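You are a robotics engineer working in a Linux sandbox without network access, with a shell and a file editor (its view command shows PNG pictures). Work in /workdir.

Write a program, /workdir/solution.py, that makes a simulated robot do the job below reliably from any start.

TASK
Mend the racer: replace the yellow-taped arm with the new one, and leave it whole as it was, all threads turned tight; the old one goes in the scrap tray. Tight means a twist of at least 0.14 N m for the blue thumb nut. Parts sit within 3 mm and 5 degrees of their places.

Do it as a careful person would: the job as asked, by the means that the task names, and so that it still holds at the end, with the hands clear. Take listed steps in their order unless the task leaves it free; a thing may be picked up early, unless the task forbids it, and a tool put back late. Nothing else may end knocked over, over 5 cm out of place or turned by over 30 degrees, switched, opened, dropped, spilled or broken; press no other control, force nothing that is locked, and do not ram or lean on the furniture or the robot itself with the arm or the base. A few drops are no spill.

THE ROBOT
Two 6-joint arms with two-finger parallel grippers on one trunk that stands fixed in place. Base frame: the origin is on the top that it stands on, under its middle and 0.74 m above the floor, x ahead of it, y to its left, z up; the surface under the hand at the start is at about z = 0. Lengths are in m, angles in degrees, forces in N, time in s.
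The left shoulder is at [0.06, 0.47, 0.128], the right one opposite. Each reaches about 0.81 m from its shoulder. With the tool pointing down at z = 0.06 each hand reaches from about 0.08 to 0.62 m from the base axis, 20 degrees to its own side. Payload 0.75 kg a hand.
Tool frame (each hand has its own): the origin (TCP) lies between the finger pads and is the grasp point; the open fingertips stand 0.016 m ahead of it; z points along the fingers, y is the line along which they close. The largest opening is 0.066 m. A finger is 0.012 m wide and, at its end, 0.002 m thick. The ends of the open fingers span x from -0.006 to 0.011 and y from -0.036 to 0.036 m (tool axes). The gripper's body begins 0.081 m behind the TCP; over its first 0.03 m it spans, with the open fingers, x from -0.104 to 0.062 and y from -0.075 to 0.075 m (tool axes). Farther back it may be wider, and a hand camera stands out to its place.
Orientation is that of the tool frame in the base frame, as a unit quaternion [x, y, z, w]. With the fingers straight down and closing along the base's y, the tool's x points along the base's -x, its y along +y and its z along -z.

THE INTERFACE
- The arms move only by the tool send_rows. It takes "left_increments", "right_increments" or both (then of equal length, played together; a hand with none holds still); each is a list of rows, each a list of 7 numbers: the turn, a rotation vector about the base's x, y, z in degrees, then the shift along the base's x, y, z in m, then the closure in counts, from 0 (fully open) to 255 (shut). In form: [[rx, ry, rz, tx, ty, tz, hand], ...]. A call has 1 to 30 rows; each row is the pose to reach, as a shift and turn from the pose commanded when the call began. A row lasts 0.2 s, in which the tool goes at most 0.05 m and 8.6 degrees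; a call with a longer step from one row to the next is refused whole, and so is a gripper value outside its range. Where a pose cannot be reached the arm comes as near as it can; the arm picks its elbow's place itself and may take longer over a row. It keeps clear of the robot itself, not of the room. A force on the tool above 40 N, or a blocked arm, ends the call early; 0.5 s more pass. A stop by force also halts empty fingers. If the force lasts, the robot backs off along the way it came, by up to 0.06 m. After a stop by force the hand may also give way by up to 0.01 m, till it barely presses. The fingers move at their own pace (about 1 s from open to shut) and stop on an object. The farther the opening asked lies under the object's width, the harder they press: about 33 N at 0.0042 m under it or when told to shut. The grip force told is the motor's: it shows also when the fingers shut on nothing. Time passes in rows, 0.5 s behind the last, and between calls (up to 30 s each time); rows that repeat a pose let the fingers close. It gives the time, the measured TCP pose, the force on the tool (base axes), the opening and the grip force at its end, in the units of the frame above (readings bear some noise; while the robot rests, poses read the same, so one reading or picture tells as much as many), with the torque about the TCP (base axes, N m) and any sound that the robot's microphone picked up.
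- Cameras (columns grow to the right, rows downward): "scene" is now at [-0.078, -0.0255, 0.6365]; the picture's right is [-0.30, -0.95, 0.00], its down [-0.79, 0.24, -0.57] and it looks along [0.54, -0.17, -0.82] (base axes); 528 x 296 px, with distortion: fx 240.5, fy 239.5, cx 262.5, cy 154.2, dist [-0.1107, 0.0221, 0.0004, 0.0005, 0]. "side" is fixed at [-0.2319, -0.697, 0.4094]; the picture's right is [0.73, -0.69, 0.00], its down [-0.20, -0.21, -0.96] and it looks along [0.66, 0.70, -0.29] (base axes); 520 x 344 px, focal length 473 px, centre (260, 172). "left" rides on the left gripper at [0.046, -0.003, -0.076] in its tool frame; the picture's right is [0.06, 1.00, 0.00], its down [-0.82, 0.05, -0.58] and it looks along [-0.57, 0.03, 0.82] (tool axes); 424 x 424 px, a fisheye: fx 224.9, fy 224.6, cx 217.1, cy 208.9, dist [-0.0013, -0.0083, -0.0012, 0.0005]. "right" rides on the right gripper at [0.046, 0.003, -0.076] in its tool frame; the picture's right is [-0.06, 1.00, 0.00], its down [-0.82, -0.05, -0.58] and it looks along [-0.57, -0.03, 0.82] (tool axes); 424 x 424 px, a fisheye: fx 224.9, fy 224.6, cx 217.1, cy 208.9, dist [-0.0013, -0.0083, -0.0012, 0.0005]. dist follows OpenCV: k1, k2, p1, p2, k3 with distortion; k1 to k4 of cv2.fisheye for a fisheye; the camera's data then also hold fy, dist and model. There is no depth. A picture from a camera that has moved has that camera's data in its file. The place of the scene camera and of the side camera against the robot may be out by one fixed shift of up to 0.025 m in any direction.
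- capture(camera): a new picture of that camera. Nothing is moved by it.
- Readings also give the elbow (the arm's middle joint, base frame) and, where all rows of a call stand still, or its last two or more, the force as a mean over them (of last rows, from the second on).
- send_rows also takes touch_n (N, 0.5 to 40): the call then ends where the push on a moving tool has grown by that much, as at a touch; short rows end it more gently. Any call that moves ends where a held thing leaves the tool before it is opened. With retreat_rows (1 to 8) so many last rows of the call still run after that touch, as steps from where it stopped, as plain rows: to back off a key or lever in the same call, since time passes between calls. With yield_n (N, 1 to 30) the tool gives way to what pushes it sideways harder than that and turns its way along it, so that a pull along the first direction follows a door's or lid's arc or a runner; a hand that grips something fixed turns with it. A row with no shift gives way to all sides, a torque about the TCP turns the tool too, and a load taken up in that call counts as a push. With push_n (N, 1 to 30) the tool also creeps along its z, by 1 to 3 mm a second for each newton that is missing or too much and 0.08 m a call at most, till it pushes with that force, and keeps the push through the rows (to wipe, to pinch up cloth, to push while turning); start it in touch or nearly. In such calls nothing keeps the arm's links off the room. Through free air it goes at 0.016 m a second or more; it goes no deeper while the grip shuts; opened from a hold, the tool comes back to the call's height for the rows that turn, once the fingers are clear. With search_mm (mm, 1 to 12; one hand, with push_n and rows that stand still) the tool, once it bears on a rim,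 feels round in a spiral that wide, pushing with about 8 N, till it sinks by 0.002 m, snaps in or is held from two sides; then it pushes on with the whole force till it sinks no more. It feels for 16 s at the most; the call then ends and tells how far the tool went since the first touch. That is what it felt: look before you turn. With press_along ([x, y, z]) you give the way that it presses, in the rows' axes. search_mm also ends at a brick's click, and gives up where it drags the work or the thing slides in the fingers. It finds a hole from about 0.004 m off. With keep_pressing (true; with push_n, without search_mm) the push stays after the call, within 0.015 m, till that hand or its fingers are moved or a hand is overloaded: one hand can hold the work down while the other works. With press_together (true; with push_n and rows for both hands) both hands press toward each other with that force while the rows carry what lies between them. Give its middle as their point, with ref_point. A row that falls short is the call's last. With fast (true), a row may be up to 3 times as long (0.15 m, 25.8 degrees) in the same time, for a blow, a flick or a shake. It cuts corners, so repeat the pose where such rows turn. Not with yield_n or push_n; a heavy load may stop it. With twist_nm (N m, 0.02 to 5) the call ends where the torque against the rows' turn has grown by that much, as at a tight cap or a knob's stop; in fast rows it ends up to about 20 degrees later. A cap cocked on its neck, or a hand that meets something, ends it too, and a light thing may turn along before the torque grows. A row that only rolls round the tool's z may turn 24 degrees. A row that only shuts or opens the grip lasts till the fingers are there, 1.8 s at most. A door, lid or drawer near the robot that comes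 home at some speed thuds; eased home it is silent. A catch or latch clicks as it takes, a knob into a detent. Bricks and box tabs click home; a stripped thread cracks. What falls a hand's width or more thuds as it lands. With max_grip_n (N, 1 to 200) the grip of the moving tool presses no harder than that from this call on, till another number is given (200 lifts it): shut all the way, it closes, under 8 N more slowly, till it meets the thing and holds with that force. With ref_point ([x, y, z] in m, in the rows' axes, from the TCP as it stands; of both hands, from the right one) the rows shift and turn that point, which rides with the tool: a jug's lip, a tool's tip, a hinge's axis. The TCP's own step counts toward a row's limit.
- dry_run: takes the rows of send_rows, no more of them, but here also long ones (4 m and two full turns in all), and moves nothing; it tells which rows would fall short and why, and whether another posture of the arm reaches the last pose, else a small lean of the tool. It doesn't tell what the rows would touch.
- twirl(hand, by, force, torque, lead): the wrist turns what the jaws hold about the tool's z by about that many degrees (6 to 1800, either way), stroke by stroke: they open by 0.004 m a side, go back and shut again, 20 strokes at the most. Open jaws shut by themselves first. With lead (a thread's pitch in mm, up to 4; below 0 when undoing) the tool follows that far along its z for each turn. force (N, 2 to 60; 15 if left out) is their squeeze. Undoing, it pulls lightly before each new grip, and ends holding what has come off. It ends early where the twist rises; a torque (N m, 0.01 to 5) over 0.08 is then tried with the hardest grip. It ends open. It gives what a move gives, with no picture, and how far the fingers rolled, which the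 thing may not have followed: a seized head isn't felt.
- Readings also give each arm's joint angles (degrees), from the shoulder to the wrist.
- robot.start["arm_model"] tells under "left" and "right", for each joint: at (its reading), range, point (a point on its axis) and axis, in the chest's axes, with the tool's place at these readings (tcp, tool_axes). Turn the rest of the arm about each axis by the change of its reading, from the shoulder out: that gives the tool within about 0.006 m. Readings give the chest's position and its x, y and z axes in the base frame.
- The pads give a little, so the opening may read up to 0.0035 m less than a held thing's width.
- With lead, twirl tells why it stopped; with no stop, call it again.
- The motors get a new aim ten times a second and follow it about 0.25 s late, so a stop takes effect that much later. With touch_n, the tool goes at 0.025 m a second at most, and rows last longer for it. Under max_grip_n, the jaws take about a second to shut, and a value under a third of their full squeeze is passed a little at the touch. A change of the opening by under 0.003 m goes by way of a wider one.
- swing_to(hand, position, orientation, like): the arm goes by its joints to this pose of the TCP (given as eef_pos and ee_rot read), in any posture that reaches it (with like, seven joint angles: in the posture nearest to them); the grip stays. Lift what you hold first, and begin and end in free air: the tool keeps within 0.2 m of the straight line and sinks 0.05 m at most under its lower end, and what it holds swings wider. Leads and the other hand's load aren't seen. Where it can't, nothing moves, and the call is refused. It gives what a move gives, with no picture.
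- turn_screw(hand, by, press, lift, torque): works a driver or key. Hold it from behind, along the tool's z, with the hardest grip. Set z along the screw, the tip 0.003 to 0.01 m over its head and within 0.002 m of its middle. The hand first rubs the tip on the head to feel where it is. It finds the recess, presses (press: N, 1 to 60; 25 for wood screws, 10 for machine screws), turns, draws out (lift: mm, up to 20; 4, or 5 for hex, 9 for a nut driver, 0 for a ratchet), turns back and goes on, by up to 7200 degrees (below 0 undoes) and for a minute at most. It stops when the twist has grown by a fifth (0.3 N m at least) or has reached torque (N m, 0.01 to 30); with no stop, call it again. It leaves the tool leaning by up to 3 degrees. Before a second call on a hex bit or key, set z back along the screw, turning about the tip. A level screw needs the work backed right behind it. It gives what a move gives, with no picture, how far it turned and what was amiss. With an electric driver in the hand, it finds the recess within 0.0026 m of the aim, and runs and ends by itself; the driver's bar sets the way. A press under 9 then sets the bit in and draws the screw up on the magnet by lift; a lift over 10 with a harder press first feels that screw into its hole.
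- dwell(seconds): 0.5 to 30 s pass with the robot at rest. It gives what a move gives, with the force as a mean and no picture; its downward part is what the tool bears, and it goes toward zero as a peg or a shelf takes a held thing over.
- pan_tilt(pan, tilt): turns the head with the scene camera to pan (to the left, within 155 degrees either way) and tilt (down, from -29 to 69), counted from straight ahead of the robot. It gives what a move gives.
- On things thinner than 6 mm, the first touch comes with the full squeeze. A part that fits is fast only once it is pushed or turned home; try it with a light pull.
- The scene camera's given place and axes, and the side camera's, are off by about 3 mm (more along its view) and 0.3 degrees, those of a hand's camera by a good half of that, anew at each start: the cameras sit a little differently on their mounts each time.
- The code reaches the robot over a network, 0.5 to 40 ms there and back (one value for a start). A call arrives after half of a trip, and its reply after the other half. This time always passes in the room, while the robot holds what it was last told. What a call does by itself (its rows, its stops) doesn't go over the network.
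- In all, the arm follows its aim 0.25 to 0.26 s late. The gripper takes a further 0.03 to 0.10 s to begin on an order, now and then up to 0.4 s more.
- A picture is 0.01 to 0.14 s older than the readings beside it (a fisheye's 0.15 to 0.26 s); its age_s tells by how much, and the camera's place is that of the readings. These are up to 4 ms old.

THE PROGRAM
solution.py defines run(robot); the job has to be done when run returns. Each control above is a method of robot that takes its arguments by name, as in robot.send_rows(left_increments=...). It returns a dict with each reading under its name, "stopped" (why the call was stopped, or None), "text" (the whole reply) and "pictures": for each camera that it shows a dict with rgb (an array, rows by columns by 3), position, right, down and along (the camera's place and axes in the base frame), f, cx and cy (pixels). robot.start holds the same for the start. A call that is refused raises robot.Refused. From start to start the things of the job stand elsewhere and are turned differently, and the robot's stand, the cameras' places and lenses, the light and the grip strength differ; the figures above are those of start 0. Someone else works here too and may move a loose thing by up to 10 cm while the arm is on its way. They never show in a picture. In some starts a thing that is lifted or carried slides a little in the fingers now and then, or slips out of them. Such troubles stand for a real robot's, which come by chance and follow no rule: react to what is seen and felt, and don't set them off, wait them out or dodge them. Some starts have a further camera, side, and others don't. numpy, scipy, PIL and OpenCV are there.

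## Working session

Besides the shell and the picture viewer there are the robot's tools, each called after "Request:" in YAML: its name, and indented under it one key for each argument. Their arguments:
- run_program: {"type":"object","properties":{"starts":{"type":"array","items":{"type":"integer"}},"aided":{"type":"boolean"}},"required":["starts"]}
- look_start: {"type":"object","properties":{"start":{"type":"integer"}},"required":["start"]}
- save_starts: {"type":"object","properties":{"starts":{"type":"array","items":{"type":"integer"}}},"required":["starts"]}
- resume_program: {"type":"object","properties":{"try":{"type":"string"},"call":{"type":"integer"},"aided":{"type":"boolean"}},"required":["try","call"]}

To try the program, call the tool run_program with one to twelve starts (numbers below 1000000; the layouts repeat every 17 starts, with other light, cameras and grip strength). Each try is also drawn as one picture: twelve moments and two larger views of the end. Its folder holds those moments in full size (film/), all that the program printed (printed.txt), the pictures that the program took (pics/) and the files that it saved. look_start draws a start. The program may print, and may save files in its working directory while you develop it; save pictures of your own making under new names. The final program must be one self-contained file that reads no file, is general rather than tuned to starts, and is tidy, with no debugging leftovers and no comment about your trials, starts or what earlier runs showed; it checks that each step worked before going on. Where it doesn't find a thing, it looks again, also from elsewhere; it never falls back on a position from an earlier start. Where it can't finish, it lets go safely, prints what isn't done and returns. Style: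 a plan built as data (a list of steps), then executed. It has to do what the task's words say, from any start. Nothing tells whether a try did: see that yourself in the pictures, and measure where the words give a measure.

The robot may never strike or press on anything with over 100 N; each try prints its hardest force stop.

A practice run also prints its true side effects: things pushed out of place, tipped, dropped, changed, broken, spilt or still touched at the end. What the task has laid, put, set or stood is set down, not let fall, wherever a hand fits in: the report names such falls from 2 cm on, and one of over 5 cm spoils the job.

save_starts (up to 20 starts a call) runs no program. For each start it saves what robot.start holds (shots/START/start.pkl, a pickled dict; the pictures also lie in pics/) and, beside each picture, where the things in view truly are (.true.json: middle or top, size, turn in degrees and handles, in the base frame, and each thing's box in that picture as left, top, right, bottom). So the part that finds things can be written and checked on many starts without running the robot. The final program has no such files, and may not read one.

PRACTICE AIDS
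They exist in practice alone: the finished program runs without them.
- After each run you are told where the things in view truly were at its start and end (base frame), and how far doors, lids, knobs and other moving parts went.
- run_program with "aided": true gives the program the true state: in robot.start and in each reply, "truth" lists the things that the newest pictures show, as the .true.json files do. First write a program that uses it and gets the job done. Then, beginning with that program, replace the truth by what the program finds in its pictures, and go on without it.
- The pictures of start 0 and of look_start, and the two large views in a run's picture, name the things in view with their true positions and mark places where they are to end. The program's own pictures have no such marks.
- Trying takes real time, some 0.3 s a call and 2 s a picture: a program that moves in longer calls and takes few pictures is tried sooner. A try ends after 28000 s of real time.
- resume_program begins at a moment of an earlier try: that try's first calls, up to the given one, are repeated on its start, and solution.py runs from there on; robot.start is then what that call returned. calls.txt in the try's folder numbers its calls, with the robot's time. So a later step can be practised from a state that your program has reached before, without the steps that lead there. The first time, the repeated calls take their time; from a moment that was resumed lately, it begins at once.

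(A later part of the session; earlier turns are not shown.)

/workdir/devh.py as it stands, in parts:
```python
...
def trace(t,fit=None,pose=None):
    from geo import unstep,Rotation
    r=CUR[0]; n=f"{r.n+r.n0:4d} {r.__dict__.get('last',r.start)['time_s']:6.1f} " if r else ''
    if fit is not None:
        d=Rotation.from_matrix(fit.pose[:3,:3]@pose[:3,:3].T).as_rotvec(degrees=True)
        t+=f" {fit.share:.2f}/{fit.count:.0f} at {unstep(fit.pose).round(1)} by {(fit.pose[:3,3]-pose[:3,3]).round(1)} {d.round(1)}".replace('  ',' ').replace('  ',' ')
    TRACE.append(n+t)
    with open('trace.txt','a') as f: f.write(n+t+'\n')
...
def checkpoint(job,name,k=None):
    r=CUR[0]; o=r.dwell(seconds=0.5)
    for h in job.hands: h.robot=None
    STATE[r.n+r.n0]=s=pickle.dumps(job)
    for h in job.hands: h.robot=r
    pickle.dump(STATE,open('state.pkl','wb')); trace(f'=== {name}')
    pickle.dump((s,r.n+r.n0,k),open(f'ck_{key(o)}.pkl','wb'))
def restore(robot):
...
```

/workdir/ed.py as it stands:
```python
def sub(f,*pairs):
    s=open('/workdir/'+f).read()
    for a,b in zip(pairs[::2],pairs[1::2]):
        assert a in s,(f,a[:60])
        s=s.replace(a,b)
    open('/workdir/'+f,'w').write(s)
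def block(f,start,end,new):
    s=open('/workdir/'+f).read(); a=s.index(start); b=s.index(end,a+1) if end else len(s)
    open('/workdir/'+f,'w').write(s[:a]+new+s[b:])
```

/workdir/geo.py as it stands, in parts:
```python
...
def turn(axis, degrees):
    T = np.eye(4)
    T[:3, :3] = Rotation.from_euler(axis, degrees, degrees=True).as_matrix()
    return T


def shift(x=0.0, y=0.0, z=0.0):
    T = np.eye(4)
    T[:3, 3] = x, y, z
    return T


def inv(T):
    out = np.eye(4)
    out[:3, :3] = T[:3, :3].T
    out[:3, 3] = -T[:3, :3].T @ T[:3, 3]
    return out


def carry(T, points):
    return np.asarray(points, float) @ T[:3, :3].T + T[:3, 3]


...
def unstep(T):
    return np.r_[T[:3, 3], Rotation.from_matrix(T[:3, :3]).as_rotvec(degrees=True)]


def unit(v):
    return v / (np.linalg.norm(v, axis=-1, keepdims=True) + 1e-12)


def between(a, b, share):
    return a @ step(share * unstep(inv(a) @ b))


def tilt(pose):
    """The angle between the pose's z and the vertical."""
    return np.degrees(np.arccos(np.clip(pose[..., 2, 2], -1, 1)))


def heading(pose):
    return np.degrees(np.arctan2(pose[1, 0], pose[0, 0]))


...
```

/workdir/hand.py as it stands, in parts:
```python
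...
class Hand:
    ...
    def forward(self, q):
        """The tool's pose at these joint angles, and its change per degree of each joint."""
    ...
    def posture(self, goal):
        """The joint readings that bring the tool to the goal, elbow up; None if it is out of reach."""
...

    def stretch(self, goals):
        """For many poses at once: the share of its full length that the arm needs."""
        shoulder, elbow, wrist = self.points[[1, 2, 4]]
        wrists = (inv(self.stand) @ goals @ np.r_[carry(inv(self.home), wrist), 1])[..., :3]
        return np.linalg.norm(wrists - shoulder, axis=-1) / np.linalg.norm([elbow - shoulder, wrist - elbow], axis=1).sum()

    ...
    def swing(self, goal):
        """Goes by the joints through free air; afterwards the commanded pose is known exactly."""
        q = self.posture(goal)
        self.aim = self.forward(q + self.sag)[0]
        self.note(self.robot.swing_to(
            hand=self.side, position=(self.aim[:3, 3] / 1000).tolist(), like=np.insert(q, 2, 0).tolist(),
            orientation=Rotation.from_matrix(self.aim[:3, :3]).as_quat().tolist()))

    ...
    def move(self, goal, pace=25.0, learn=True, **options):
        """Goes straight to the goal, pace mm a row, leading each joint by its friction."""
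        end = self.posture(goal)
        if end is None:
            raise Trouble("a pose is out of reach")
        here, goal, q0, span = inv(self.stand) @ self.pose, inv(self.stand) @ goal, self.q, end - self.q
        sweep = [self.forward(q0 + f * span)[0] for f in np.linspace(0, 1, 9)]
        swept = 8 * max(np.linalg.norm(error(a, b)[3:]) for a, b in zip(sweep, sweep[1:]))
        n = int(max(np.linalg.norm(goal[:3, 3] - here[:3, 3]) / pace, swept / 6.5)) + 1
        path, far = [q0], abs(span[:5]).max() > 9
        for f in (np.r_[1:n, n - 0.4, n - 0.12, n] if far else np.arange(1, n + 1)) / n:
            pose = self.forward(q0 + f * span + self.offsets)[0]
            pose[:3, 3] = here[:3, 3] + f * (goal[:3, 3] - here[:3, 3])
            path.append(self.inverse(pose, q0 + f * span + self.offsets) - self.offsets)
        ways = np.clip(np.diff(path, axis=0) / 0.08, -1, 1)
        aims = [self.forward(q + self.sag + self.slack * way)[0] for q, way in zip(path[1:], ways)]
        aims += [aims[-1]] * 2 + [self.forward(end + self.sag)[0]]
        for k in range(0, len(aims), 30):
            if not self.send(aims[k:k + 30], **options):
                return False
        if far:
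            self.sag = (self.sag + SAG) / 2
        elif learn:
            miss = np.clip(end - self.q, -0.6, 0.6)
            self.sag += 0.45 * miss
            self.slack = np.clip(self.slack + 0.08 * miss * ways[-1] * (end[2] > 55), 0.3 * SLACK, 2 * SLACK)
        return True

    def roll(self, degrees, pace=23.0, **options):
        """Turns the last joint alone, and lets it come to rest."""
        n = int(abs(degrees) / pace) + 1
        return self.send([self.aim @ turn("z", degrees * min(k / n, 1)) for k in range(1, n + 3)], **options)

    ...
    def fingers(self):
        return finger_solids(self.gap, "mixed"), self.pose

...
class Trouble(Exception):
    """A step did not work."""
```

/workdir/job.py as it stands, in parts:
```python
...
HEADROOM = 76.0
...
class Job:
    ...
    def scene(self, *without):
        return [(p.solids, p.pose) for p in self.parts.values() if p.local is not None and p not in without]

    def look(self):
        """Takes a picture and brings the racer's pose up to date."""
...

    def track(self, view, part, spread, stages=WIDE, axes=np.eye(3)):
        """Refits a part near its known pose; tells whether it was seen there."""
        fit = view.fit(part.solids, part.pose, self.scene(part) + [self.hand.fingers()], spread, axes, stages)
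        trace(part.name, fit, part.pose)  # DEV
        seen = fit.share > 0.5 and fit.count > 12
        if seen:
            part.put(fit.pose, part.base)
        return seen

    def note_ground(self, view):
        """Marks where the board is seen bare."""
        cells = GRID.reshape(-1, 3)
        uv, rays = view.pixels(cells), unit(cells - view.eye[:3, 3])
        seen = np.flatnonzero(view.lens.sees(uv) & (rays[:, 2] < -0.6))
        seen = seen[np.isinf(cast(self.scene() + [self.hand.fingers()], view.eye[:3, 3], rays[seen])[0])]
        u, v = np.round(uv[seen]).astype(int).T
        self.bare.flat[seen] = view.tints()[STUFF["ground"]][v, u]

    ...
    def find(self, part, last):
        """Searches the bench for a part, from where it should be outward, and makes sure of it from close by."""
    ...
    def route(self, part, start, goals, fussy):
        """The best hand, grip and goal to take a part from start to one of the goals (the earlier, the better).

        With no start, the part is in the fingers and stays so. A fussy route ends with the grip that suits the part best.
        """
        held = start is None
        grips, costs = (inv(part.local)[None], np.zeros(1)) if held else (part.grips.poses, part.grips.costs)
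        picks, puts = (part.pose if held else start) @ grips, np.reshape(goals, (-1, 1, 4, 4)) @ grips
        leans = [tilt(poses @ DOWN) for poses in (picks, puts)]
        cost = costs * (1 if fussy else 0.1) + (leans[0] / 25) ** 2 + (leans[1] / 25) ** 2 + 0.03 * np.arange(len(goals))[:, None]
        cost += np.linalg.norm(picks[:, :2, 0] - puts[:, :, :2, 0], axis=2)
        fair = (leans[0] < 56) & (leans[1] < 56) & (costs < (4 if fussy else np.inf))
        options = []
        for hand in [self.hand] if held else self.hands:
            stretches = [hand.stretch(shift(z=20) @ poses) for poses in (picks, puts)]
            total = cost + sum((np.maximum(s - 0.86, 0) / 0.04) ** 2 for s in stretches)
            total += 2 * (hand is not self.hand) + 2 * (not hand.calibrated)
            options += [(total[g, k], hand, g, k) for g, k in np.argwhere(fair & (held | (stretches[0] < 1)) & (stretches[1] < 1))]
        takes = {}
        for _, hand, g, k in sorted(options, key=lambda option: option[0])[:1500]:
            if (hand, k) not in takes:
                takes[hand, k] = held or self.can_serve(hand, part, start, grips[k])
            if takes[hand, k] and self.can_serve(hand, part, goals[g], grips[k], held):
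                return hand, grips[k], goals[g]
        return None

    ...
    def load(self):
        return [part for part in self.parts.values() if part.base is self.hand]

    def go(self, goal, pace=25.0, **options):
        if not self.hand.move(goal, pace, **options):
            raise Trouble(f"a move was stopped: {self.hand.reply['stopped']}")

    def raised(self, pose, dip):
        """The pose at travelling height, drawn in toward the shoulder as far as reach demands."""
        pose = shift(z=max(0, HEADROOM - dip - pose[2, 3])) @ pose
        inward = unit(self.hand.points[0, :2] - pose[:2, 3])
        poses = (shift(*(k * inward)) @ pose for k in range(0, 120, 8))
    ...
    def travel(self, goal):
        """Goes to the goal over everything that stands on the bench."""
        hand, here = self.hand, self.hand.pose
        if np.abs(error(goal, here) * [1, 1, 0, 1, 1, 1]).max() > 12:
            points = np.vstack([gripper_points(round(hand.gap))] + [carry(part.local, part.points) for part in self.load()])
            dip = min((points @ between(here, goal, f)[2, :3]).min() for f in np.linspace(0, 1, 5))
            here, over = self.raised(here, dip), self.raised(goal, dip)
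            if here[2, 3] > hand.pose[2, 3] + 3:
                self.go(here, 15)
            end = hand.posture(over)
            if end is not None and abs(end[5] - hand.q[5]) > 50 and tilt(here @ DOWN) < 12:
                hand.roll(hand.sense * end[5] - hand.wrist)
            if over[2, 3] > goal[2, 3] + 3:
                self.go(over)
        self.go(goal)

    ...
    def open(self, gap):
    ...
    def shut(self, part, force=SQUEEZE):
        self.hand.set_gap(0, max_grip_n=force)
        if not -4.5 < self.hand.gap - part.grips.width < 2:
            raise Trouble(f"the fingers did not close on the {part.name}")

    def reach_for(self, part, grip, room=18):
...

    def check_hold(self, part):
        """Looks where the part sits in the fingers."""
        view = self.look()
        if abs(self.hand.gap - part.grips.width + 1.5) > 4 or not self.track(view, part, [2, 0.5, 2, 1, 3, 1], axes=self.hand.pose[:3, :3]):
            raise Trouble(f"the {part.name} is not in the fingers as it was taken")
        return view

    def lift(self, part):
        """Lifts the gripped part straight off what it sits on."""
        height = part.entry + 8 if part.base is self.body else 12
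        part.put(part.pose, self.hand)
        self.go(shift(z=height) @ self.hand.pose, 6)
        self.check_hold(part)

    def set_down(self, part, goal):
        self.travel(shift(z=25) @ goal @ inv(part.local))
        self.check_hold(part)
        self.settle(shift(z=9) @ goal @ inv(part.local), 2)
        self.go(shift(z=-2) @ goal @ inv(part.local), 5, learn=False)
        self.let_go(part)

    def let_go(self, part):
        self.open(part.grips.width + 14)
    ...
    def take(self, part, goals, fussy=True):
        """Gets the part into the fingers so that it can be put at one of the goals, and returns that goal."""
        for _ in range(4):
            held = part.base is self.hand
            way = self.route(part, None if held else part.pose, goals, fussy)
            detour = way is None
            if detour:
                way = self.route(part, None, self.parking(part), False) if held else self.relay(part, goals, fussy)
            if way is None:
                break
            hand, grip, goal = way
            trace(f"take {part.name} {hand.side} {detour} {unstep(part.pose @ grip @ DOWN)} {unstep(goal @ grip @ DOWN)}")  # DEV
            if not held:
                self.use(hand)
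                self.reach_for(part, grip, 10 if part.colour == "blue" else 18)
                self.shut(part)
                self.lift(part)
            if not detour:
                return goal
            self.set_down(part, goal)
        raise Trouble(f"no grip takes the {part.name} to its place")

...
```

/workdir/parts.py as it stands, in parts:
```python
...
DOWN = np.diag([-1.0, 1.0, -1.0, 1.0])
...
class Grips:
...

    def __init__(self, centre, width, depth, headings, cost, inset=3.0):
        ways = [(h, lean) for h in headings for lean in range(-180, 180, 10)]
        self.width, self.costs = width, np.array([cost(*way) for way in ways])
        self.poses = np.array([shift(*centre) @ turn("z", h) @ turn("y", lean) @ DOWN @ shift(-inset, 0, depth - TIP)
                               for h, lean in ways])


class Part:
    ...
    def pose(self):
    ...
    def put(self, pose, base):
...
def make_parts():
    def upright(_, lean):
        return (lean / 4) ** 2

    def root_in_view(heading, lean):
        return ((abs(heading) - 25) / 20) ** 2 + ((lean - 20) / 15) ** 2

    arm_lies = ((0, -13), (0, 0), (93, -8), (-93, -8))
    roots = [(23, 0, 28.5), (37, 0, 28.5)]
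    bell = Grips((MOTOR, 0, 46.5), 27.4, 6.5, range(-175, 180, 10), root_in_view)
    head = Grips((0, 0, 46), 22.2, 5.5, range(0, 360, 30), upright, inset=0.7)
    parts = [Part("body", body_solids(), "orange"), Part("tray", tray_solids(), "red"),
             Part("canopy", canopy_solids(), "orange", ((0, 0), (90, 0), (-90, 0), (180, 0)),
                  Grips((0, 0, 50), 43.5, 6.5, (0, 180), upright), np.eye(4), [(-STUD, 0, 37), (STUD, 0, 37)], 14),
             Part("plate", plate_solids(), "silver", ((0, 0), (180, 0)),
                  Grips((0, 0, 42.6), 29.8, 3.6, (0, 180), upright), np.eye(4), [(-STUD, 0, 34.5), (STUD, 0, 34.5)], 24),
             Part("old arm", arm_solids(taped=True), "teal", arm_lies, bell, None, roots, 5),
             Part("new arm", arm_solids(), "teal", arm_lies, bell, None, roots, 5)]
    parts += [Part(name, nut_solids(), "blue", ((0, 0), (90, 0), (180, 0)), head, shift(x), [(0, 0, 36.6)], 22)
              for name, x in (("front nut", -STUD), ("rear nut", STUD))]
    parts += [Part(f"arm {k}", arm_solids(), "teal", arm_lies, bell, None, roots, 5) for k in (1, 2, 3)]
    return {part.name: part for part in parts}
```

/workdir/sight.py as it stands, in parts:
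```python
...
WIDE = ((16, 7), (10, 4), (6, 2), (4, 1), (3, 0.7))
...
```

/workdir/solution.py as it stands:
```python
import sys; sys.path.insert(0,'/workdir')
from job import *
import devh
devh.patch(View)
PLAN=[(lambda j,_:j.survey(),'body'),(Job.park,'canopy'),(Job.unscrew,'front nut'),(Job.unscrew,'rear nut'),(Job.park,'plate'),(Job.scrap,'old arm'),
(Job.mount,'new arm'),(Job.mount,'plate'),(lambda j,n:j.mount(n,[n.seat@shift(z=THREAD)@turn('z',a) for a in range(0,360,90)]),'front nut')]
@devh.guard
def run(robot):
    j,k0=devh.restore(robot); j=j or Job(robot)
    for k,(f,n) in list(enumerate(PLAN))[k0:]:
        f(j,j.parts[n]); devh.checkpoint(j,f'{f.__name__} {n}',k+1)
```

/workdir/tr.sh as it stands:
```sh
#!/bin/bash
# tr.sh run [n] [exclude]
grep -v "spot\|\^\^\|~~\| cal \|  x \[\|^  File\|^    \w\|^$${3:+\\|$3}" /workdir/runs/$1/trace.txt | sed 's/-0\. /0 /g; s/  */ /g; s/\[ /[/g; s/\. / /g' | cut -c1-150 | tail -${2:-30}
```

View /workdir/v/a.png

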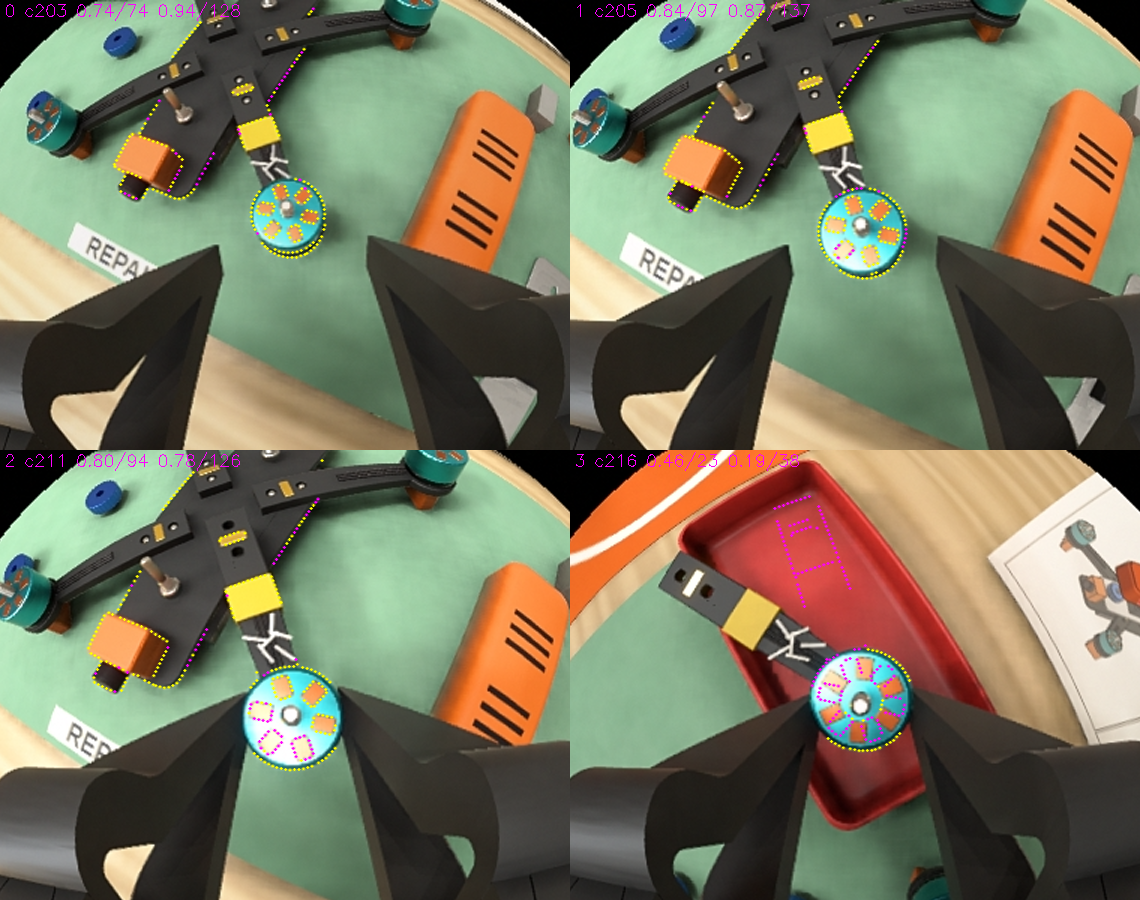

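```bash
cd /workdir && python - <<'E'
import pickle,numpy as np
from dv import *
L=pickle.load(open('runs/017_start0/log.pkl','rb'))
for e in L:
    if e['kind']=='send_rows': o=e['o']; print(e['n'],len(e['k']['right_increments']),o['time_s'],np.round(np.array(o['right_eef_pos'])*1000),o['right_joint angles'],o['right_finger_gap'],o['right_grip_force'],o['right_force'])
E
ls runs/017_start0/film
```

```text
199 5 339.5 [ 260. -347.   99.] [29.0, -18.6, 0.0, 135.0, 3.4, 62.3, 29.5] 0.044 0.1 [0.6, 0.1, -0.8]
200 9 341.9 [ 259. -348.   98.] [29.1, -18.6, 0.0, 135.0, 3.2, 62.6, -121.1] 0.044 0.1 [0.3, -0.6, -0.3]
201 16 345.6 [ 228. -217.   94.] [66.7, -17.2, 0.0, 139.8, -27.0, 36.4, -121.7] 0.044 0.1 [-0.4, 0.7, -1.9]
202 4 346.9 [ 230. -218.   89.] [66.4, -16.5, 0.0, 140.6, -28.3, 35.3, -120.1] 0.044 0.0 [0.3, -1.0, -1.6]
204 6 349.1 [ 239. -211.   71.] [64.7, -11.9, 0.0, 140.6, -30.7, 30.5, -118.4] 0.044 0.1 [0.4, 0.2, 0.0]
206 5 351.0 [ 248. -206.   52.] [63.3, -7.2, 0.0, 140.5, -34.5, 25.8, -115.1] 0.044 0.1 [0.1, 1.3, -1.5]
207 4 352.6 [ 251. -206.   56.] [62.9, -7.9, 0.0, 140.6, -35.0, 25.8, -115.0] 0.044 0.0 [1.5, 0.0, -0.2]
208 4 353.9 [ 250. -206.   54.] [63.2, -7.8, 0.0, 140.7, -35.2, 25.9, -114.7] 0.044 0.1 [1.1, 0.6, -0.3]
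209 1 355.4 [ 250. -206.   54.] [63.1, -7.8, 0.0, 140.7, -35.0, 25.8, -115.1] 0.0262 15.9 [-0.5, 0.8, 0.4]
210 6 357.2 [ 249. -206.   68.] [63.2, -10.0, 0.0, 139.6, -31.2, 28.6, -119.2] 0.0262 15.7 [-0.5, -0.1, -0.8]
212 9 359.7 [ 245. -206.  119.] [63.6, -16.9, 0.0, 134.2, -22.0, 39.5, -129.9] 0.0262 15.8 [-1.6, 0.0, -1.4]
213 30 366.3 [345. -87. 119.] [54.4, 10.0, 0.0, 102.8, -3.7, 40.6, 39.0] 0.0271 18.4 [-0.3, -5.7, -0.8]
214 27 372.2 [406.  14. 120.] [52.0, 30.0, 0.0, 72.9, 9.8, 47.1, 166.6] 0.0265 16.4 [-1.9, -1.7, -1.7]
215 5 373.8 [412.  21.  81.] [52.1, 33.9, 0.0, 74.1, 10.4, 41.6, 165.8] 0.0265 16.6 [0.7, 0.9, -0.1]
00_337s.png
01_337s.png
02_337s.png
03_355s.png
04_355s.png
05_355s.png
06_355s.png
07_355s.png
08_355s.png
09_374s.png
10_374s.png
11_374s.png
```

View /workdir/runs/017_start0/film.png

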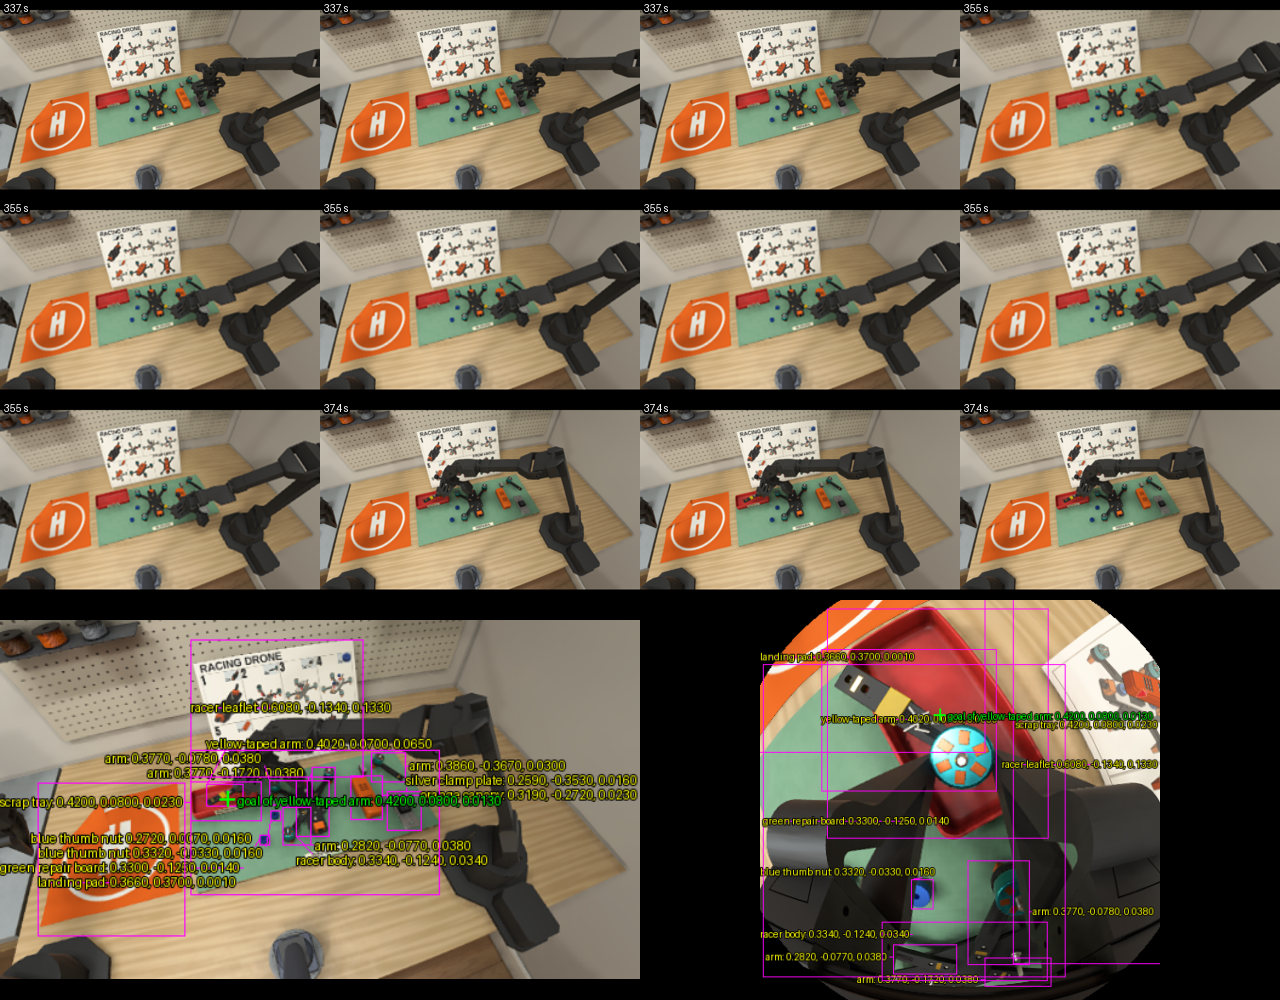

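```bash
cd /workdir && cat > e1.py <<'E'
from ed import *
block('hand.py','    def stretch','    def note','''    def effort(self, goals):
        """For many poses at once: the share of its full length that the arm needs, and the last joint's roll."""
        shoulder, elbow, wrist = self.points[[1, 2, 4]]
        goals = inv(self.stand) @ goals
        way = (goals @ np.r_[carry(inv(self.home), wrist), 1])[..., :3] - shoulder
        stretch = np.linalg.norm(way, axis=-1) / np.linalg.norm([elbow - shoulder, wrist - elbow], axis=1).sum()
        bend = np.sqrt(np.maximum(1 - stretch**2, 0))[..., None]
        forearm = stretch[..., None] * unit(way) + bend * unit(np.cross(way, np.cross(way, (0, 0, 1))))
        along = [(forearm * goals[..., :3, k]).sum(-1) for k in (0, 1)]
        return stretch, np.degrees(np.arctan2(along[1], -along[0]))

    def sweep(self, end):
        """Poses that the tool passes when its joints go evenly to these readings."""
        return [self.forward(q + self.offsets)[0] for q in np.linspace(self.q, end, 13)]

''')
sub('hand.py','''        sweep = [self.forward(q0 + f * span)[0] for f in np.linspace(0, 1, 9)]
        swept = 8 * max(''','''        sweep = self.sweep(end)
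        swept = (len(sweep) - 1) * max(''')
sub('job.py','''            dip = min((points @ between(here, goal, f)[2, :3]).min() for f in np.linspace(0, 1, 5))
''','''            dip = min((points @ pose[2, :3]).min() for pose in hand.sweep(hand.needed(goal)))
''','''            end = hand.posture(over)
            if end is not None and abs(end[5] - hand.q[5]) > 50 and tilt(here @ DOWN) < 12:
                hand.roll(hand.sense * end[5] - hand.wrist)
''','''            roll = hand.sense * hand.needed(over)[5] - hand.wrist
            if abs(roll) > 50 and tilt(here @ DOWN) < (3 if self.load() else 12):
                hand.roll(roll)
''')
sub('hand.py','''        end = self.posture(goal)
        if end is None:
            raise Trouble("a pose is out of reach")
''','''        end = self.needed(goal)
''','''    def effort(self''','''    def needed(self, goal):
        q = self.posture(goal)
        if q is None:
            raise Trouble("a pose is out of reach")
        return q

    def effort(self''','''        q = self.posture(goal)
        self.aim''','''        q = self.needed(goal)
        self.aim''')
sub('job.py','''        cost += np.linalg.norm(picks[:, :2, 0] - puts[:, :, :2, 0], axis=2)
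''','','''            stretches = [hand.stretch(shift(z=20) @ poses) for poses in (picks, puts)]
            total = cost + sum((np.maximum(s - 0.86, 0) / 0.04) ** 2 for s in stretches)
''','''            stretches, rolls = zip(*(hand.effort(shift(z=20) @ poses) for poses in (picks, puts)))
            total = cost + abs(rolls[1] - rolls[0]) / 60 + sum((np.maximum(s - 0.86, 0) / 0.04) ** 2 for s in stretches)
            total += sum(np.maximum(abs(roll) - 145, 0) / 5 for roll in rolls)
''','''        grips, costs = (inv(part.local)[None], np.zeros(1)) if held else (part.grips.poses, part.grips.costs)
''','''        grips, costs = part.grips.poses, part.grips.costs
        if held:
            grips, costs = inv(part.local)[None], (costs + (apart(grips, inv(part.local)) / 6) ** 2).min(keepdims=True) / 3
''')
sub('geo.py','def tilt(pose)','''def apart(a, b, size=20.0):
    """How far two poses differ, for a thing of this size."""
    return np.linalg.norm((a - b) * [size, size, size, 1], axis=(-2, -1))


def tilt(pose)''')
block('job.py','    def check_hold','    def lift','''    def check_hold(self, part):
        """Looks where the part sits in the fingers; it may have slid or turned there."""
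        hand, before = self.hand, part.pose
        view = self.look()
        if hand.gap < part.grips.width - 7:
            raise Trouble(f"the {part.name} has slipped out of the fingers")
        if not self.track(view, part, part.grips.play, axes=hand.pose[:3, :3], least=0.65):
            pads, centre = hand.pose @ shift(3, 0, 12), before @ shift(*part.grips.centre)
            guesses = [pads @ shift(x, 0, z) @ turn("y", a) @ inv(pads) @ before
                       for x, z in ((0, 0), (-6, 0), (6, 0), (0, 4)) for a in (0, -15, 15, -35, 35)]
            guesses += [centre @ turn("z", a) @ inv(centre) @ before for a in range(-60, 61, 12)]
            others = self.scene(part) + [hand.fingers()]
            fit = max((view.fit(part.solids, guess, others, [4, 1, 4, 3, 10, 8], hand.pose[:3, :3], WIDE) for guess in guesses),
                      key=lambda fit: fit.share * fit.count)
            trace("hold", fit, before)  # DEV
            if fit.share < 0.5:
                raise Trouble(f"the {part.name} is not seen in the fingers")
            part.put(fit.pose, hand)
        if np.linalg.norm(carry(part.pose, part.points) - carry(before, part.points), axis=1).max() > 6:
            raise Trouble(f"the {part.name} has slid in the fingers")

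''')
sub('job.py','stages=WIDE, axes=np.eye(3)):','axes=np.eye(3), least=0.5):','spread, axes, stages)','spread, axes, WIDE)','fit.share > 0.5 and fit.count > 12','fit.share > least and fit.count > 12')
sub('parts.py','headings, cost, inset=3.0):','headings, cost, play, inset=3.0):','''        self.width, self.costs = width, np.array(''','''        self.centre, self.width, self.play = centre, width, play
        self.costs = np.array(''','root_in_view)','root_in_view, [1, 0.5, 1, 1.5, 2, 2])','upright, inset=0.7)','upright, [2, 0.5, 0.5, 0.3, 0.3, 0.3], inset=0.7)','(0, 180), upright)','(0, 180), upright, [2, 0.5, 1, 1, 2, 1])')
E
python e1.py; cat > t11.py <<'E'
import sys,time,pickle,glob; from job import *
import devh
np.set_printoptions(precision=1,suppress=True,linewidth=180)
class R: start={'time_s':2}
def ck(d,k):
    f=sorted(glob.glob(f'/workdir/runs/{d}/ck_*.pkl'),key=lambda f:float(f.split('ck_')[1].split('_')[0]))[k]
    job=pickle.loads(pickle.load(open(f,'rb'))[0])
    for n,p in make_parts().items():
        q=job.parts[n]
        for a,v in p.__dict__.items():
            if a not in ('base','local','sure','seat') or a not in q.__dict__: setattr(q,a,v)
    return job
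def tray_goals(j,part):
    tray = j.parts["tray"].pose
    floor = shift(*tray[:2, 3], 4) @ turn("z", heading(tray))
    return [floor @ shift(x) @ turn("z", yaw) @ shift(-carry(rest, part.centre)[0]) @ rest
                 for rest in part.rests[:2] for x in (0, -16, 16) for yaw in (0, 180, -12, 168, 12, 192)]
if __name__=='__main__':
    for d in ('015_start0','015_start14'):
        j=ck(d,4); p=j.parts['old arm']; t=time.time()
        h,g,goal=j.route(p,p.pose,tray_goals(j,p),False)
        for T in (p.pose@g,goal@g): print(h.side,unstep(T@DOWN),h.posture(T),h.effort(T),time.time()-t)
E
python t11.py; rm -f trace.txt
```

```text
right [ 253.2 -204.7   54.1  -46.2    0.6  172.8] [ 70.8  -0.1 131.9 -37.8  45.6 -80. ] (np.float64(0.4953309136141236), np.float64(-80.0855978130468)) 0.0747675895690918
right [ 414.9   16.    58.    38.6   10.9 -144.2] [  58.1   36.7   72.7  -15.2   44.1 -143.7] (np.float64(0.8598555268938823), np.float64(-143.06211663727066)) 0.07661294937133789
left [251.5 -52.1  54.5 -29.4   3.  166. ] [  75.8   37.7   68.9  -18.8   66.8 -106. ] (np.float64(0.8743285278016066), np.float64(106.89022321306109)) 0.0749216079711914
left [ 412.7  187.9   59.8   19.8  -11.2 -155.5] [  40.6   13.9  106.5   -8.2   45.5 -107.7] (np.float64(0.6709610703575587), np.float64(108.57442087366707)) 0.07660770416259766
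```

```bash
cd /workdir && cat > e1.py <<'E'
from ed import *
sub('job.py','''            total = cost + abs(rolls[1] - rolls[0]) / 60 + sum((np.maximum(s - 0.86, 0) / 0.04) ** 2 for s in stretches)
''','''            total = cost + abs(rolls[1] - rolls[0]) / 60
            total += sum((np.maximum(s - 0.86, 0) / (0.04 if fussy else 0.07)) ** 2 for s in stretches)
''','''            held = part.base is self.hand
            way = self.route(''','''            held = part.base is self.hand
            if not part.sure:
                self.find(part, part.place)
            way = self.route(''',
'''        if not -4.5 < self.hand.gap - part.grips.width < 2:
''','''        if not -4.5 < self.hand.gap - part.grips.width < 2:
            part.sure = part.base is self.body
''','''    # Steps
''','''    def recover(self):
        """After a trouble: finds out whether the fingers still hold their part, and draws the hand back."""
        hand = self.hand
        for part in self.load():
            if hand.gap < part.grips.width - 7:
                part.put(part.pose, None)
                part.sure = False
        if not self.load() and hand.closure == 255:
            self.open(hand.gap + 10)
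        if hand.pose[2, 3] < 100:
            self.go(self.raised(hand.pose, HEADROOM - hand.pose[2, 3] - 30), 8)

    # Steps
''')
block('solution.py','@devh.guard',None,'''@devh.guard
def run(robot):
    j,k0=devh.restore(robot); j=j or Job(robot)
    for k,(f,n) in list(enumerate(PLAN))[k0:]:
        for a in range(3):
            try: f(j,j.parts[n]); break
            except Trouble as e: trace(f'TROUBLE {e}'); print(e); j.recover()
        else: return
        devh.checkpoint(j,f'{f.__name__} {n}',k+1)
''')
E
python e1.py
```

```text
(no output)
```

Request:
resume_program:
  try: "runs/015_start0"
  call: 198
  aided: true

```text
start 0: the program ran to its end; ended at 594 s after 246 calls; force stops 0; side effects: none; picture: runs/018_start0/film.png
truly, at the start (base frame, m): arm middle [0.377, -0.172, 0.038], turned -45.0 degrees; arm middle [0.377, -0.077, 0.038], turned 45.0 degrees; arm middle [0.283, -0.078, 0.038], turned 135.0 degrees; arm middle [0.386, -0.367, 0.03], turned 39.0 degrees; silver clamp plate middle [0.33, -0.125, 0.041], turned -90.0 degrees; orange canopy middle [0.33, -0.125, 0.051], turned -90.0 degrees; yellow-taped arm middle [0.283, -0.172, 0.038], turned -135.0 degrees; scrap top [0.42, 0.08, 0.013], turned -90.0 degrees; scrap tray middle [0.42, 0.08, 0.023], turned -90.0 degrees; racer body middle [0.334, -0.125, 0.034], turned -90.0 degrees; green repair board middle [0.33, -0.125, 0.014], turned -90.0 degrees; racer leaflet middle [0.608, -0.134, 0.133], turned -91.0 degrees; landing pad middle [0.366, 0.37, 0.001], its own corners [[0.208, 0.537, 0.001], [0.205, 0.21, 0.001], [0.535, 0.212, 0.001], [0.425, 0.393, 0.001]], 88% lying open; grey wire reel middle [0.699, 0.265, 0.377], turned 90.0 degrees
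truly, at the end (base frame, m): arm middle [0.377, -0.172, 0.038], turned -45.0 degrees; arm middle [0.377, -0.078, 0.038], turned 45.0 degrees; arm middle [0.282, -0.078, 0.038], turned 135.0 degrees; arm middle [0.283, -0.173, 0.038], turned -134.0 degrees; silver clamp plate middle [0.329, -0.125, 0.041], turned -90.0 degrees; blue thumb nut middle [0.285, -0.125, 0.048], turned -57.0 degrees; blue thumb nut middle [0.272, 0.006, 0.016], turned -56.0 degrees; orange canopy middle [0.319, -0.272, 0.023], turned -90.0 degrees; yellow-taped arm middle [0.42, 0.069, 0.034], turned -97.0 degrees; scrap top [0.42, 0.08, 0.013], turned -90.0 degrees; racer body middle [0.334, -0.125, 0.034], turned -90.0 degrees; green repair board middle [0.33, -0.125, 0.014], turned -90.0 degrees; scrap tray middle [0.42, 0.08, 0.023], turned -90.0 degrees; landing pad middle [0.366, 0.37, 0.001], its own corners [[0.208, 0.537, 0.001], [0.205, 0.21, 0.001], [0.535, 0.212, 0.001], [0.425, 0.393, 0.001]], 88% lying open; racer leaflet middle [0.608, -0.134, 0.133], turned -91.0 degrees
```

```bash
cd /workdir; ./tr.sh 018_start0 400 "body\|arm 0\|plate [01]\|nut [01]" | cut -c1-110 | awk '{print}' | head -100
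```

```text
 0 337.7 restored /workdir/runs/015_start0/ck_337.7_0.260_-0.348_0.068_0.229_0.400_0.253.pkl for 337.7_0.260_-
 198 337.7 take old arm right False [254.77 -203.66 55.38 -29.28 2.96 166.38] [415.62 17.71 59.25 27.58 5.22 -
 222 372.1 === scrap old arm
 222 372.1 take new arm right False [415.38 -356.17 55.75 5.99 -0.78 13.92] [255.52 -203.42 55.8 14.11 2.07 -1
 241 405.2 miss [[-0.0, -0.1, 11.2], [-0.2, 0.1, 11.3]] f [0.1, -0.3, -0.9]
 243 406.7 miss [[0.3, 1.5, 10.5], [0.3, 1.5, 10.4]] f [-0.6, 1.2, -0.6]
 245 408.2 miss [[-0.2, 0.1, 4.8], [-0.2, 0.2, 4.8]] f [0.7, 0.8, -1.5]
 247 409.9 miss [[0.5, -0.9, 5.0], [0.4, -0.8, 4.6]] f [-0.1, -1.0, 0.4]
 249 411.8 miss [[-0.4, -1.2, 11.1], [-0.4, -1.2, 11.2]] f [0.0, 0.6, -1.1]
 251 413.3 miss [[-0.2, 0.3, 9.0], [-0.2, 0.3, 9.0]] f [1.7, 1.6, -0.5]
 253 414.8 miss [[-0.0, 1.4, 7.0], [-0.0, 1.4, 6.9]] f [-0.3, 0.0, -0.7]
 255 416.5 miss [[-0.0, -0.1, 14.9], [-0.0, -0.1, 14.9]] f [0.4, 0.5, -1.6]
 257 418.1 miss [[-0.6, 1.0, 8.2], [-0.7, 1.0, 8.2]] f [0.4, 1.2, -0.6]
 259 419.6 miss [[-0.7, -1.7, 4.3], [-0.7, -1.6, 4.3]] f [0.9, 0.0, -1.6]
 261 421.4 miss [[-0.6, 0.7, 14.9], [-0.5, 0.7, 14.8]] f [-0.9, -1.4, -0.6]
 263 423.1 miss [[0.3, 1.8, 8.6], [0.2, 1.8, 8.6]] f [0.1, 0.8, -0.7]
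 265 424.6 miss [[1.0, 1.0, 7.7], [0.9, 1.1, 7.6]] f [-0.4, -0.4, -1.2]
 267 426.4 miss [[1.6, 0.0, 13.0], [1.6, -0.0, 12.9]] f [0.0, 0.4, -0.4]
 269 428.0 miss [[-0.1, -0.0, 6.9], [-0.1, 0.0, 7.1]] f [-0.6, -0.2, -1.4]
 271 429.5 miss [[0.8, -1.1, 6.4], [0.8, -1.1, 6.3]] f [0.0, 1.7, -2.0]
 273 431.2 miss [[-0.6, -3.3, 10.6], [-0.6, -3.3, 10.7]] f [-0.7, -0.5, -1.1]
 275 432.7 miss [[-0.2, -0.4, 7.9], [-0.2, -0.4, 8.0]] f [0.7, 0.0, -1.7]
 277 434.2 miss [[0.4, -0.8, 6.6], [0.4, -0.9, 6.6]] f [0.1, 0.6, -1.9]
 279 435.9 miss [[1.2, 0.5, 12.5], [1.2, 0.5, 12.5]] f [0.9, -0.5, -1.5]
 281 437.5 miss [[0.3, -0.1, 8.4], [0.3, -0.1, 8.4]] f [0.3, -0.9, -1.8]
 283 439.0 miss [[-1.1, 0.5, 6.6], [-1.2, 0.6, 6.5]] f [-0.1, -0.3, -1.2]
 285 440.7 miss [[-0.1, 0.5, 11.6], [-0.1, 0.4, 11.6]] f [0.7, 1.7, -0.3]
 287 442.1 miss [[0.1, 0.3, 7.7], [0.1, 0.4, 7.7]] f [-0.2, -0.4, -1.3]
 289 443.7 miss [[-1.0, -0.2, 5.9], [-1.0, -0.2, 6.0]] f [0.7, -0.2, -1.5]
 291 445.4 miss [[0.1, -0.5, 13.1], [0.1, -0.5, 13.1]] f [0.0, 0.1, -1.0]
 293 447.1 miss [[-0.2, 0.2, 10.2], [-0.1, 0.2, 10.2]] f [-1.8, -0.4, -0.5]
 295 448.6 miss [[0.9, 0.7, 6.9], [0.9, 0.7, 6.8]] f [0.7, 2.0, -0.3]
 297 450.3 miss [[2.3, 1.3, 6.4], [2.2, 1.5, 5.7]] f [-0.6, -0.7, -0.8]
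 299 452.3 miss [[-0.3, -0.9, 10.7], [-0.2, -0.9, 10.8]] f [-0.4, 0.2, -0.6]
 301 453.8 miss [[0.2, 1.4, 9.4], [0.2, 1.4, 9.4]] f [-0.2, 0.4, -0.6]
 303 455.3 miss [[-0.2, -0.1, 6.2], [-0.2, -0.1, 6.2]] f [0.4, 1.3, -1.3]
 305 457.0 miss [[-0.1, -0.6, 2.3], [-0.1, -0.6, 2.3]] f [-0.1, -1.2, -0.7]
 307 458.4 miss [[-0.2, -0.8, 0.3], [-0.2, -0.8, 0.2]] f [0.2, -1.0, -1.2]
 310 461.2 miss [[0.1, -1.4, 0.7], [0.2, -1.4, 0.7]] f [0.7, 0.0, 0.0]
 311 462.4 === mount new arm
 311 462.4 take plate right False [263.52 -359.36 30.04 0.01 0.21 -1.51] [339.04 -130.45 55.38 -0.1 -0.01 -0.9
 329 488.1 miss [[5.4, -0.1, 29.2], [5.4, -0.1, 28.9]] f [1.1, 1.6, -1.0]
 331 489.9 miss [[0.3, 0.7, 25.0], [0.3, 0.9, 24.4]] f [1.7, 2.1, -0.2]
 333 491.4 miss [[0.0, -0.0, 24.6], [0.0, 0.1, 24.6]] f [0.9, 2.1, 1.6]
 335 493.1 miss [[0.4, 0.3, 24.5], [0.4, 0.4, 24.4]] f [0.0, -1.2, 5.9]
 337 494.9 miss [[-4.4, 0.5, 28.3], [-4.4, 0.6, 28.5]] f [2.3, 2.9, -1.4]
 339 496.6 miss [[-0.2, -1.9, 29.6], [-0.2, -1.9, 29.6]] f [-1.7, -2.0, -0.5]
 341 498.4 miss [[-0.8, -1.0, 25.2], [-0.8, -1.0, 24.9]] f [-0.9, -0.8, -1.8]
 343 500.2 miss [[0.2, 0.6, 31.9], [0.2, 0.5, 32.1]] f [-0.6, -0.2, -1.2]
 345 501.9 miss [[-1.6, -1.2, 28.1], [-1.6, -1.4, 27.8]] f [0.4, -0.1, -1.1]
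 347 503.5 miss [[3.6, 0.4, 26.2], [3.6, 0.3, 26.3]] f [-0.4, -0.8, -0.5]
 349 505.2 miss [[-4.5, 1.4, 30.1], [-4.5, 1.3, 30.4]] f [-0.5, 1.5, -0.5]
 351 507.0 miss [[4.1, 0.8, 28.6], [4.1, 0.4, 28.5]] f [0.7, -0.6, -1.3]
 353 508.7 miss [[-0.6, -0.5, 24.6], [-0.6, -0.2, 24.6]] f [1.1, 0.6, -0.4]
 355 510.5 miss [[-3.6, 0.1, 29.7], [-3.6, 0.2, 29.4]] f [-1.0, -0.9, -1.7]
 357 512.0 miss [[5.1, 0.2, 28.9], [5.1, 0.3, 29.1]] f [0.9, 0.5, -1.1]
 359 513.8 miss [[-4.3, 1.0, 24.5], [-4.3, 1.2, 24.8]] f [0.8, 0.5, -1.4]
 361 515.5 miss [[-1.2, 0.1, 30.0], [-1.2, -0.0, 30.0]] f [1.4, 1.1, -0.5]
 363 517.0 miss [[-0.6, -0.5, 27.1], [-0.6, -0.7, 26.9]] f [0.9, 0.6, -1.4]
 365 518.6 miss [[2.8, -1.2, 24.4], [2.8, -1.4, 24.1]] f [-0.5, -1.1, -0.9]
 367 520.3 miss [[-3.2, -0.4, 30.7], [-3.2, -0.5, 31.0]] f [1.9, 3.1, 0.5]
 369 522.1 miss [[-0.3, -0.2, 28.9], [-0.3, -0.5, 28.9]] f [-2.3, -2.0, -0.6]
 371 523.6 miss [[-0.6, -1.0, 25.3], [-0.6, -0.8, 25.0]] f [-1.8, -1.9, -1.0]
 373 525.4 miss [[0.6, 0.7, 33.3], [0.6, 1.0, 33.4]] f [-1.7, -3.5, -1.2]
 375 527.2 miss [[5.3, 1.0, 28.0], [5.3, 0.8, 28.2]] f [-0.3, 1.2, -0.1]
 377 528.9 miss [[0.2, -1.0, 24.8], [0.2, -1.0, 24.7]] f [-0.4, -0.3, -1.4]
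 379 530.7 miss [[2.6, 0.2, 21.4], [2.6, 0.1, 21.5]] f [0.0, -0.2, -0.7]
 381 532.5 miss [[2.6, 0.0, 14.4], [2.6, -0.1, 14.8]] f [2.3, 1.0, -1.0]
 383 534.2 miss [[2.7, 0.0, 10.8], [2.7, -0.1, 11.8]] f [1.8, 0.7, -0.6]
 385 536.0 miss [[2.9, 0.1, 6.6], [2.9, -0.2, 6.8]] f [1.8, 0.2, 1.3]
 387 538.0 miss [[3.7, 0.0, 1.2], [3.7, -0.4, 1.2]] f [1.0, -1.1, -1.3]
 390 540.9 miss [[2.5, -0.1, -0.2], [2.5, -0.3, -0.5]] f [-0.2, 0.8, 0.5]
 391 542.1 === mount plate
 391 542.1 take front nut right False [338.93 -41.52 30.27 0.28 0.67 -62.34] [288.41 -132.26 62.56 0.01 -0.11 
 396 548.5 front nut 1.00/41 at [338.8 -40.8 -27.3 0.3 0 -2.7] by [0.6 -0.4 -0.2] [-0.3 -0.4 -0.3]
 398 550.4 front nut 1.00/48 at [339.1 -41 -27.2 0.2 -0.2 -4 ] by [0.3 -0.2 0 ] [-0.1 -0.2 -1.4]
 404 557.9 front nut 0.99/31 at [339.4 -40.2 -14.8 0.3 -0.3 -4 ] by [-0.7 -0.4 0 ] [0 0 -0.]
 408 563.8 front nut 0.89/21 at [287.6 -131.4 36.6 0.2 -0.3 -1.2] by [-0.1 -0.1 0 ] [0 0 -0.]
 410 565.7 front nut 0.86/22 at [291.8 -132.8 30 0.1 0.2 -1.2] by [0 0 -0.] [0 0 -0.]
 410 565.7 miss [[1.1, -0.5, 25.2]] f [1.5, 0.5, 0.6]
 412 567.3 front nut 0.75/16 at [290 -134.1 24.7 -0.2 0 -1.1] by [0 0 0.] [0 0 -0.]
 412 567.3 miss [[-0.2, -0.4, 19.7]] f [-0.9, -1.8, -1.6]
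 414 568.8 front nut 0.72/18 at [290.7 -133.2 23.7 0.1 0 -1.1] by [0 0 0.] [0 0 -0.]
 414 568.8 miss [[-0.5, -1.0, 18.7]] f [-0.1, -0.6, 0.0]
 416 570.5 front nut 0.83/19 at [291.6 -131.1 29.8 0.4 -0.1 -1.1] by [0 0 0.] [0 0 -0.]
 416 570.5 miss [[0.2, 0.4, 24.9]] f [1.1, 0.0, 0.0]
 418 571.9 front nut 0.72/14 at [291.3 -131.9 25.4 -0.1 0.1 -1.1] by [0 0 0.] [0 0 -0.]
 418 571.9 miss [[0.3, 0.2, 20.4]] f [1.8, 1.2, 0.0]
 420 573.4 front nut 0.77/19 at [289.9 -133.9 21.5 -0.2 0.1 -1.4] by [0 0 -0.] [0 0 -0.]
 420 573.4 miss [[-0.7, -1.1, 16.5]] f [-0.3, -1.5, -0.9]
 422 575.1 front nut 0.86/21 at [290.7 -132.9 29.9 0.2 -0.1 -1.2] by [0 0 -0.] [0 0 -0.]
 422 575.1 miss [[-0.4, -1.1, 25.1]] f [-0.5, -1.5, -0.5]
 424 576.7 front nut 0.69/16 at [291.6 -130.9 26.1 0 0.1 -1.3] by [0 0 0.] [0 0 -0.]
 424 576.7 miss [[0.1, 1.0, 21.2]] f [-0.2, 0.3, 0.3]
 426 578.2 front nut 0.70/15 at [291.9 -131.5 24.9 0 -0.1 -1 ] by [0 0 0.] [0 0 -0.]
 426 578.2 miss [[0.7, 0.8, 19.9]] f [0.0, 0.5, -0.7]
 428 579.8 front nut 0.81/19 at [291 -131.8 30.2 0.1 0 -1 ] by [0 0 -0.] [0 0 -0.]
 428 579.8 miss [[-0.2, -0.0, 25.2]] f [-0.5, -0.3, 0.5]
 430 581.5 front nut 0.74/16 at [291.8 -131.1 25.9 0.1 0 -1 ] by [0 -0.1 0.1] [0 0 -0.]
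 430 581.5 miss [[0.3, 0.8, 20.9]] f [0.4, 0.7, 0.3]
```

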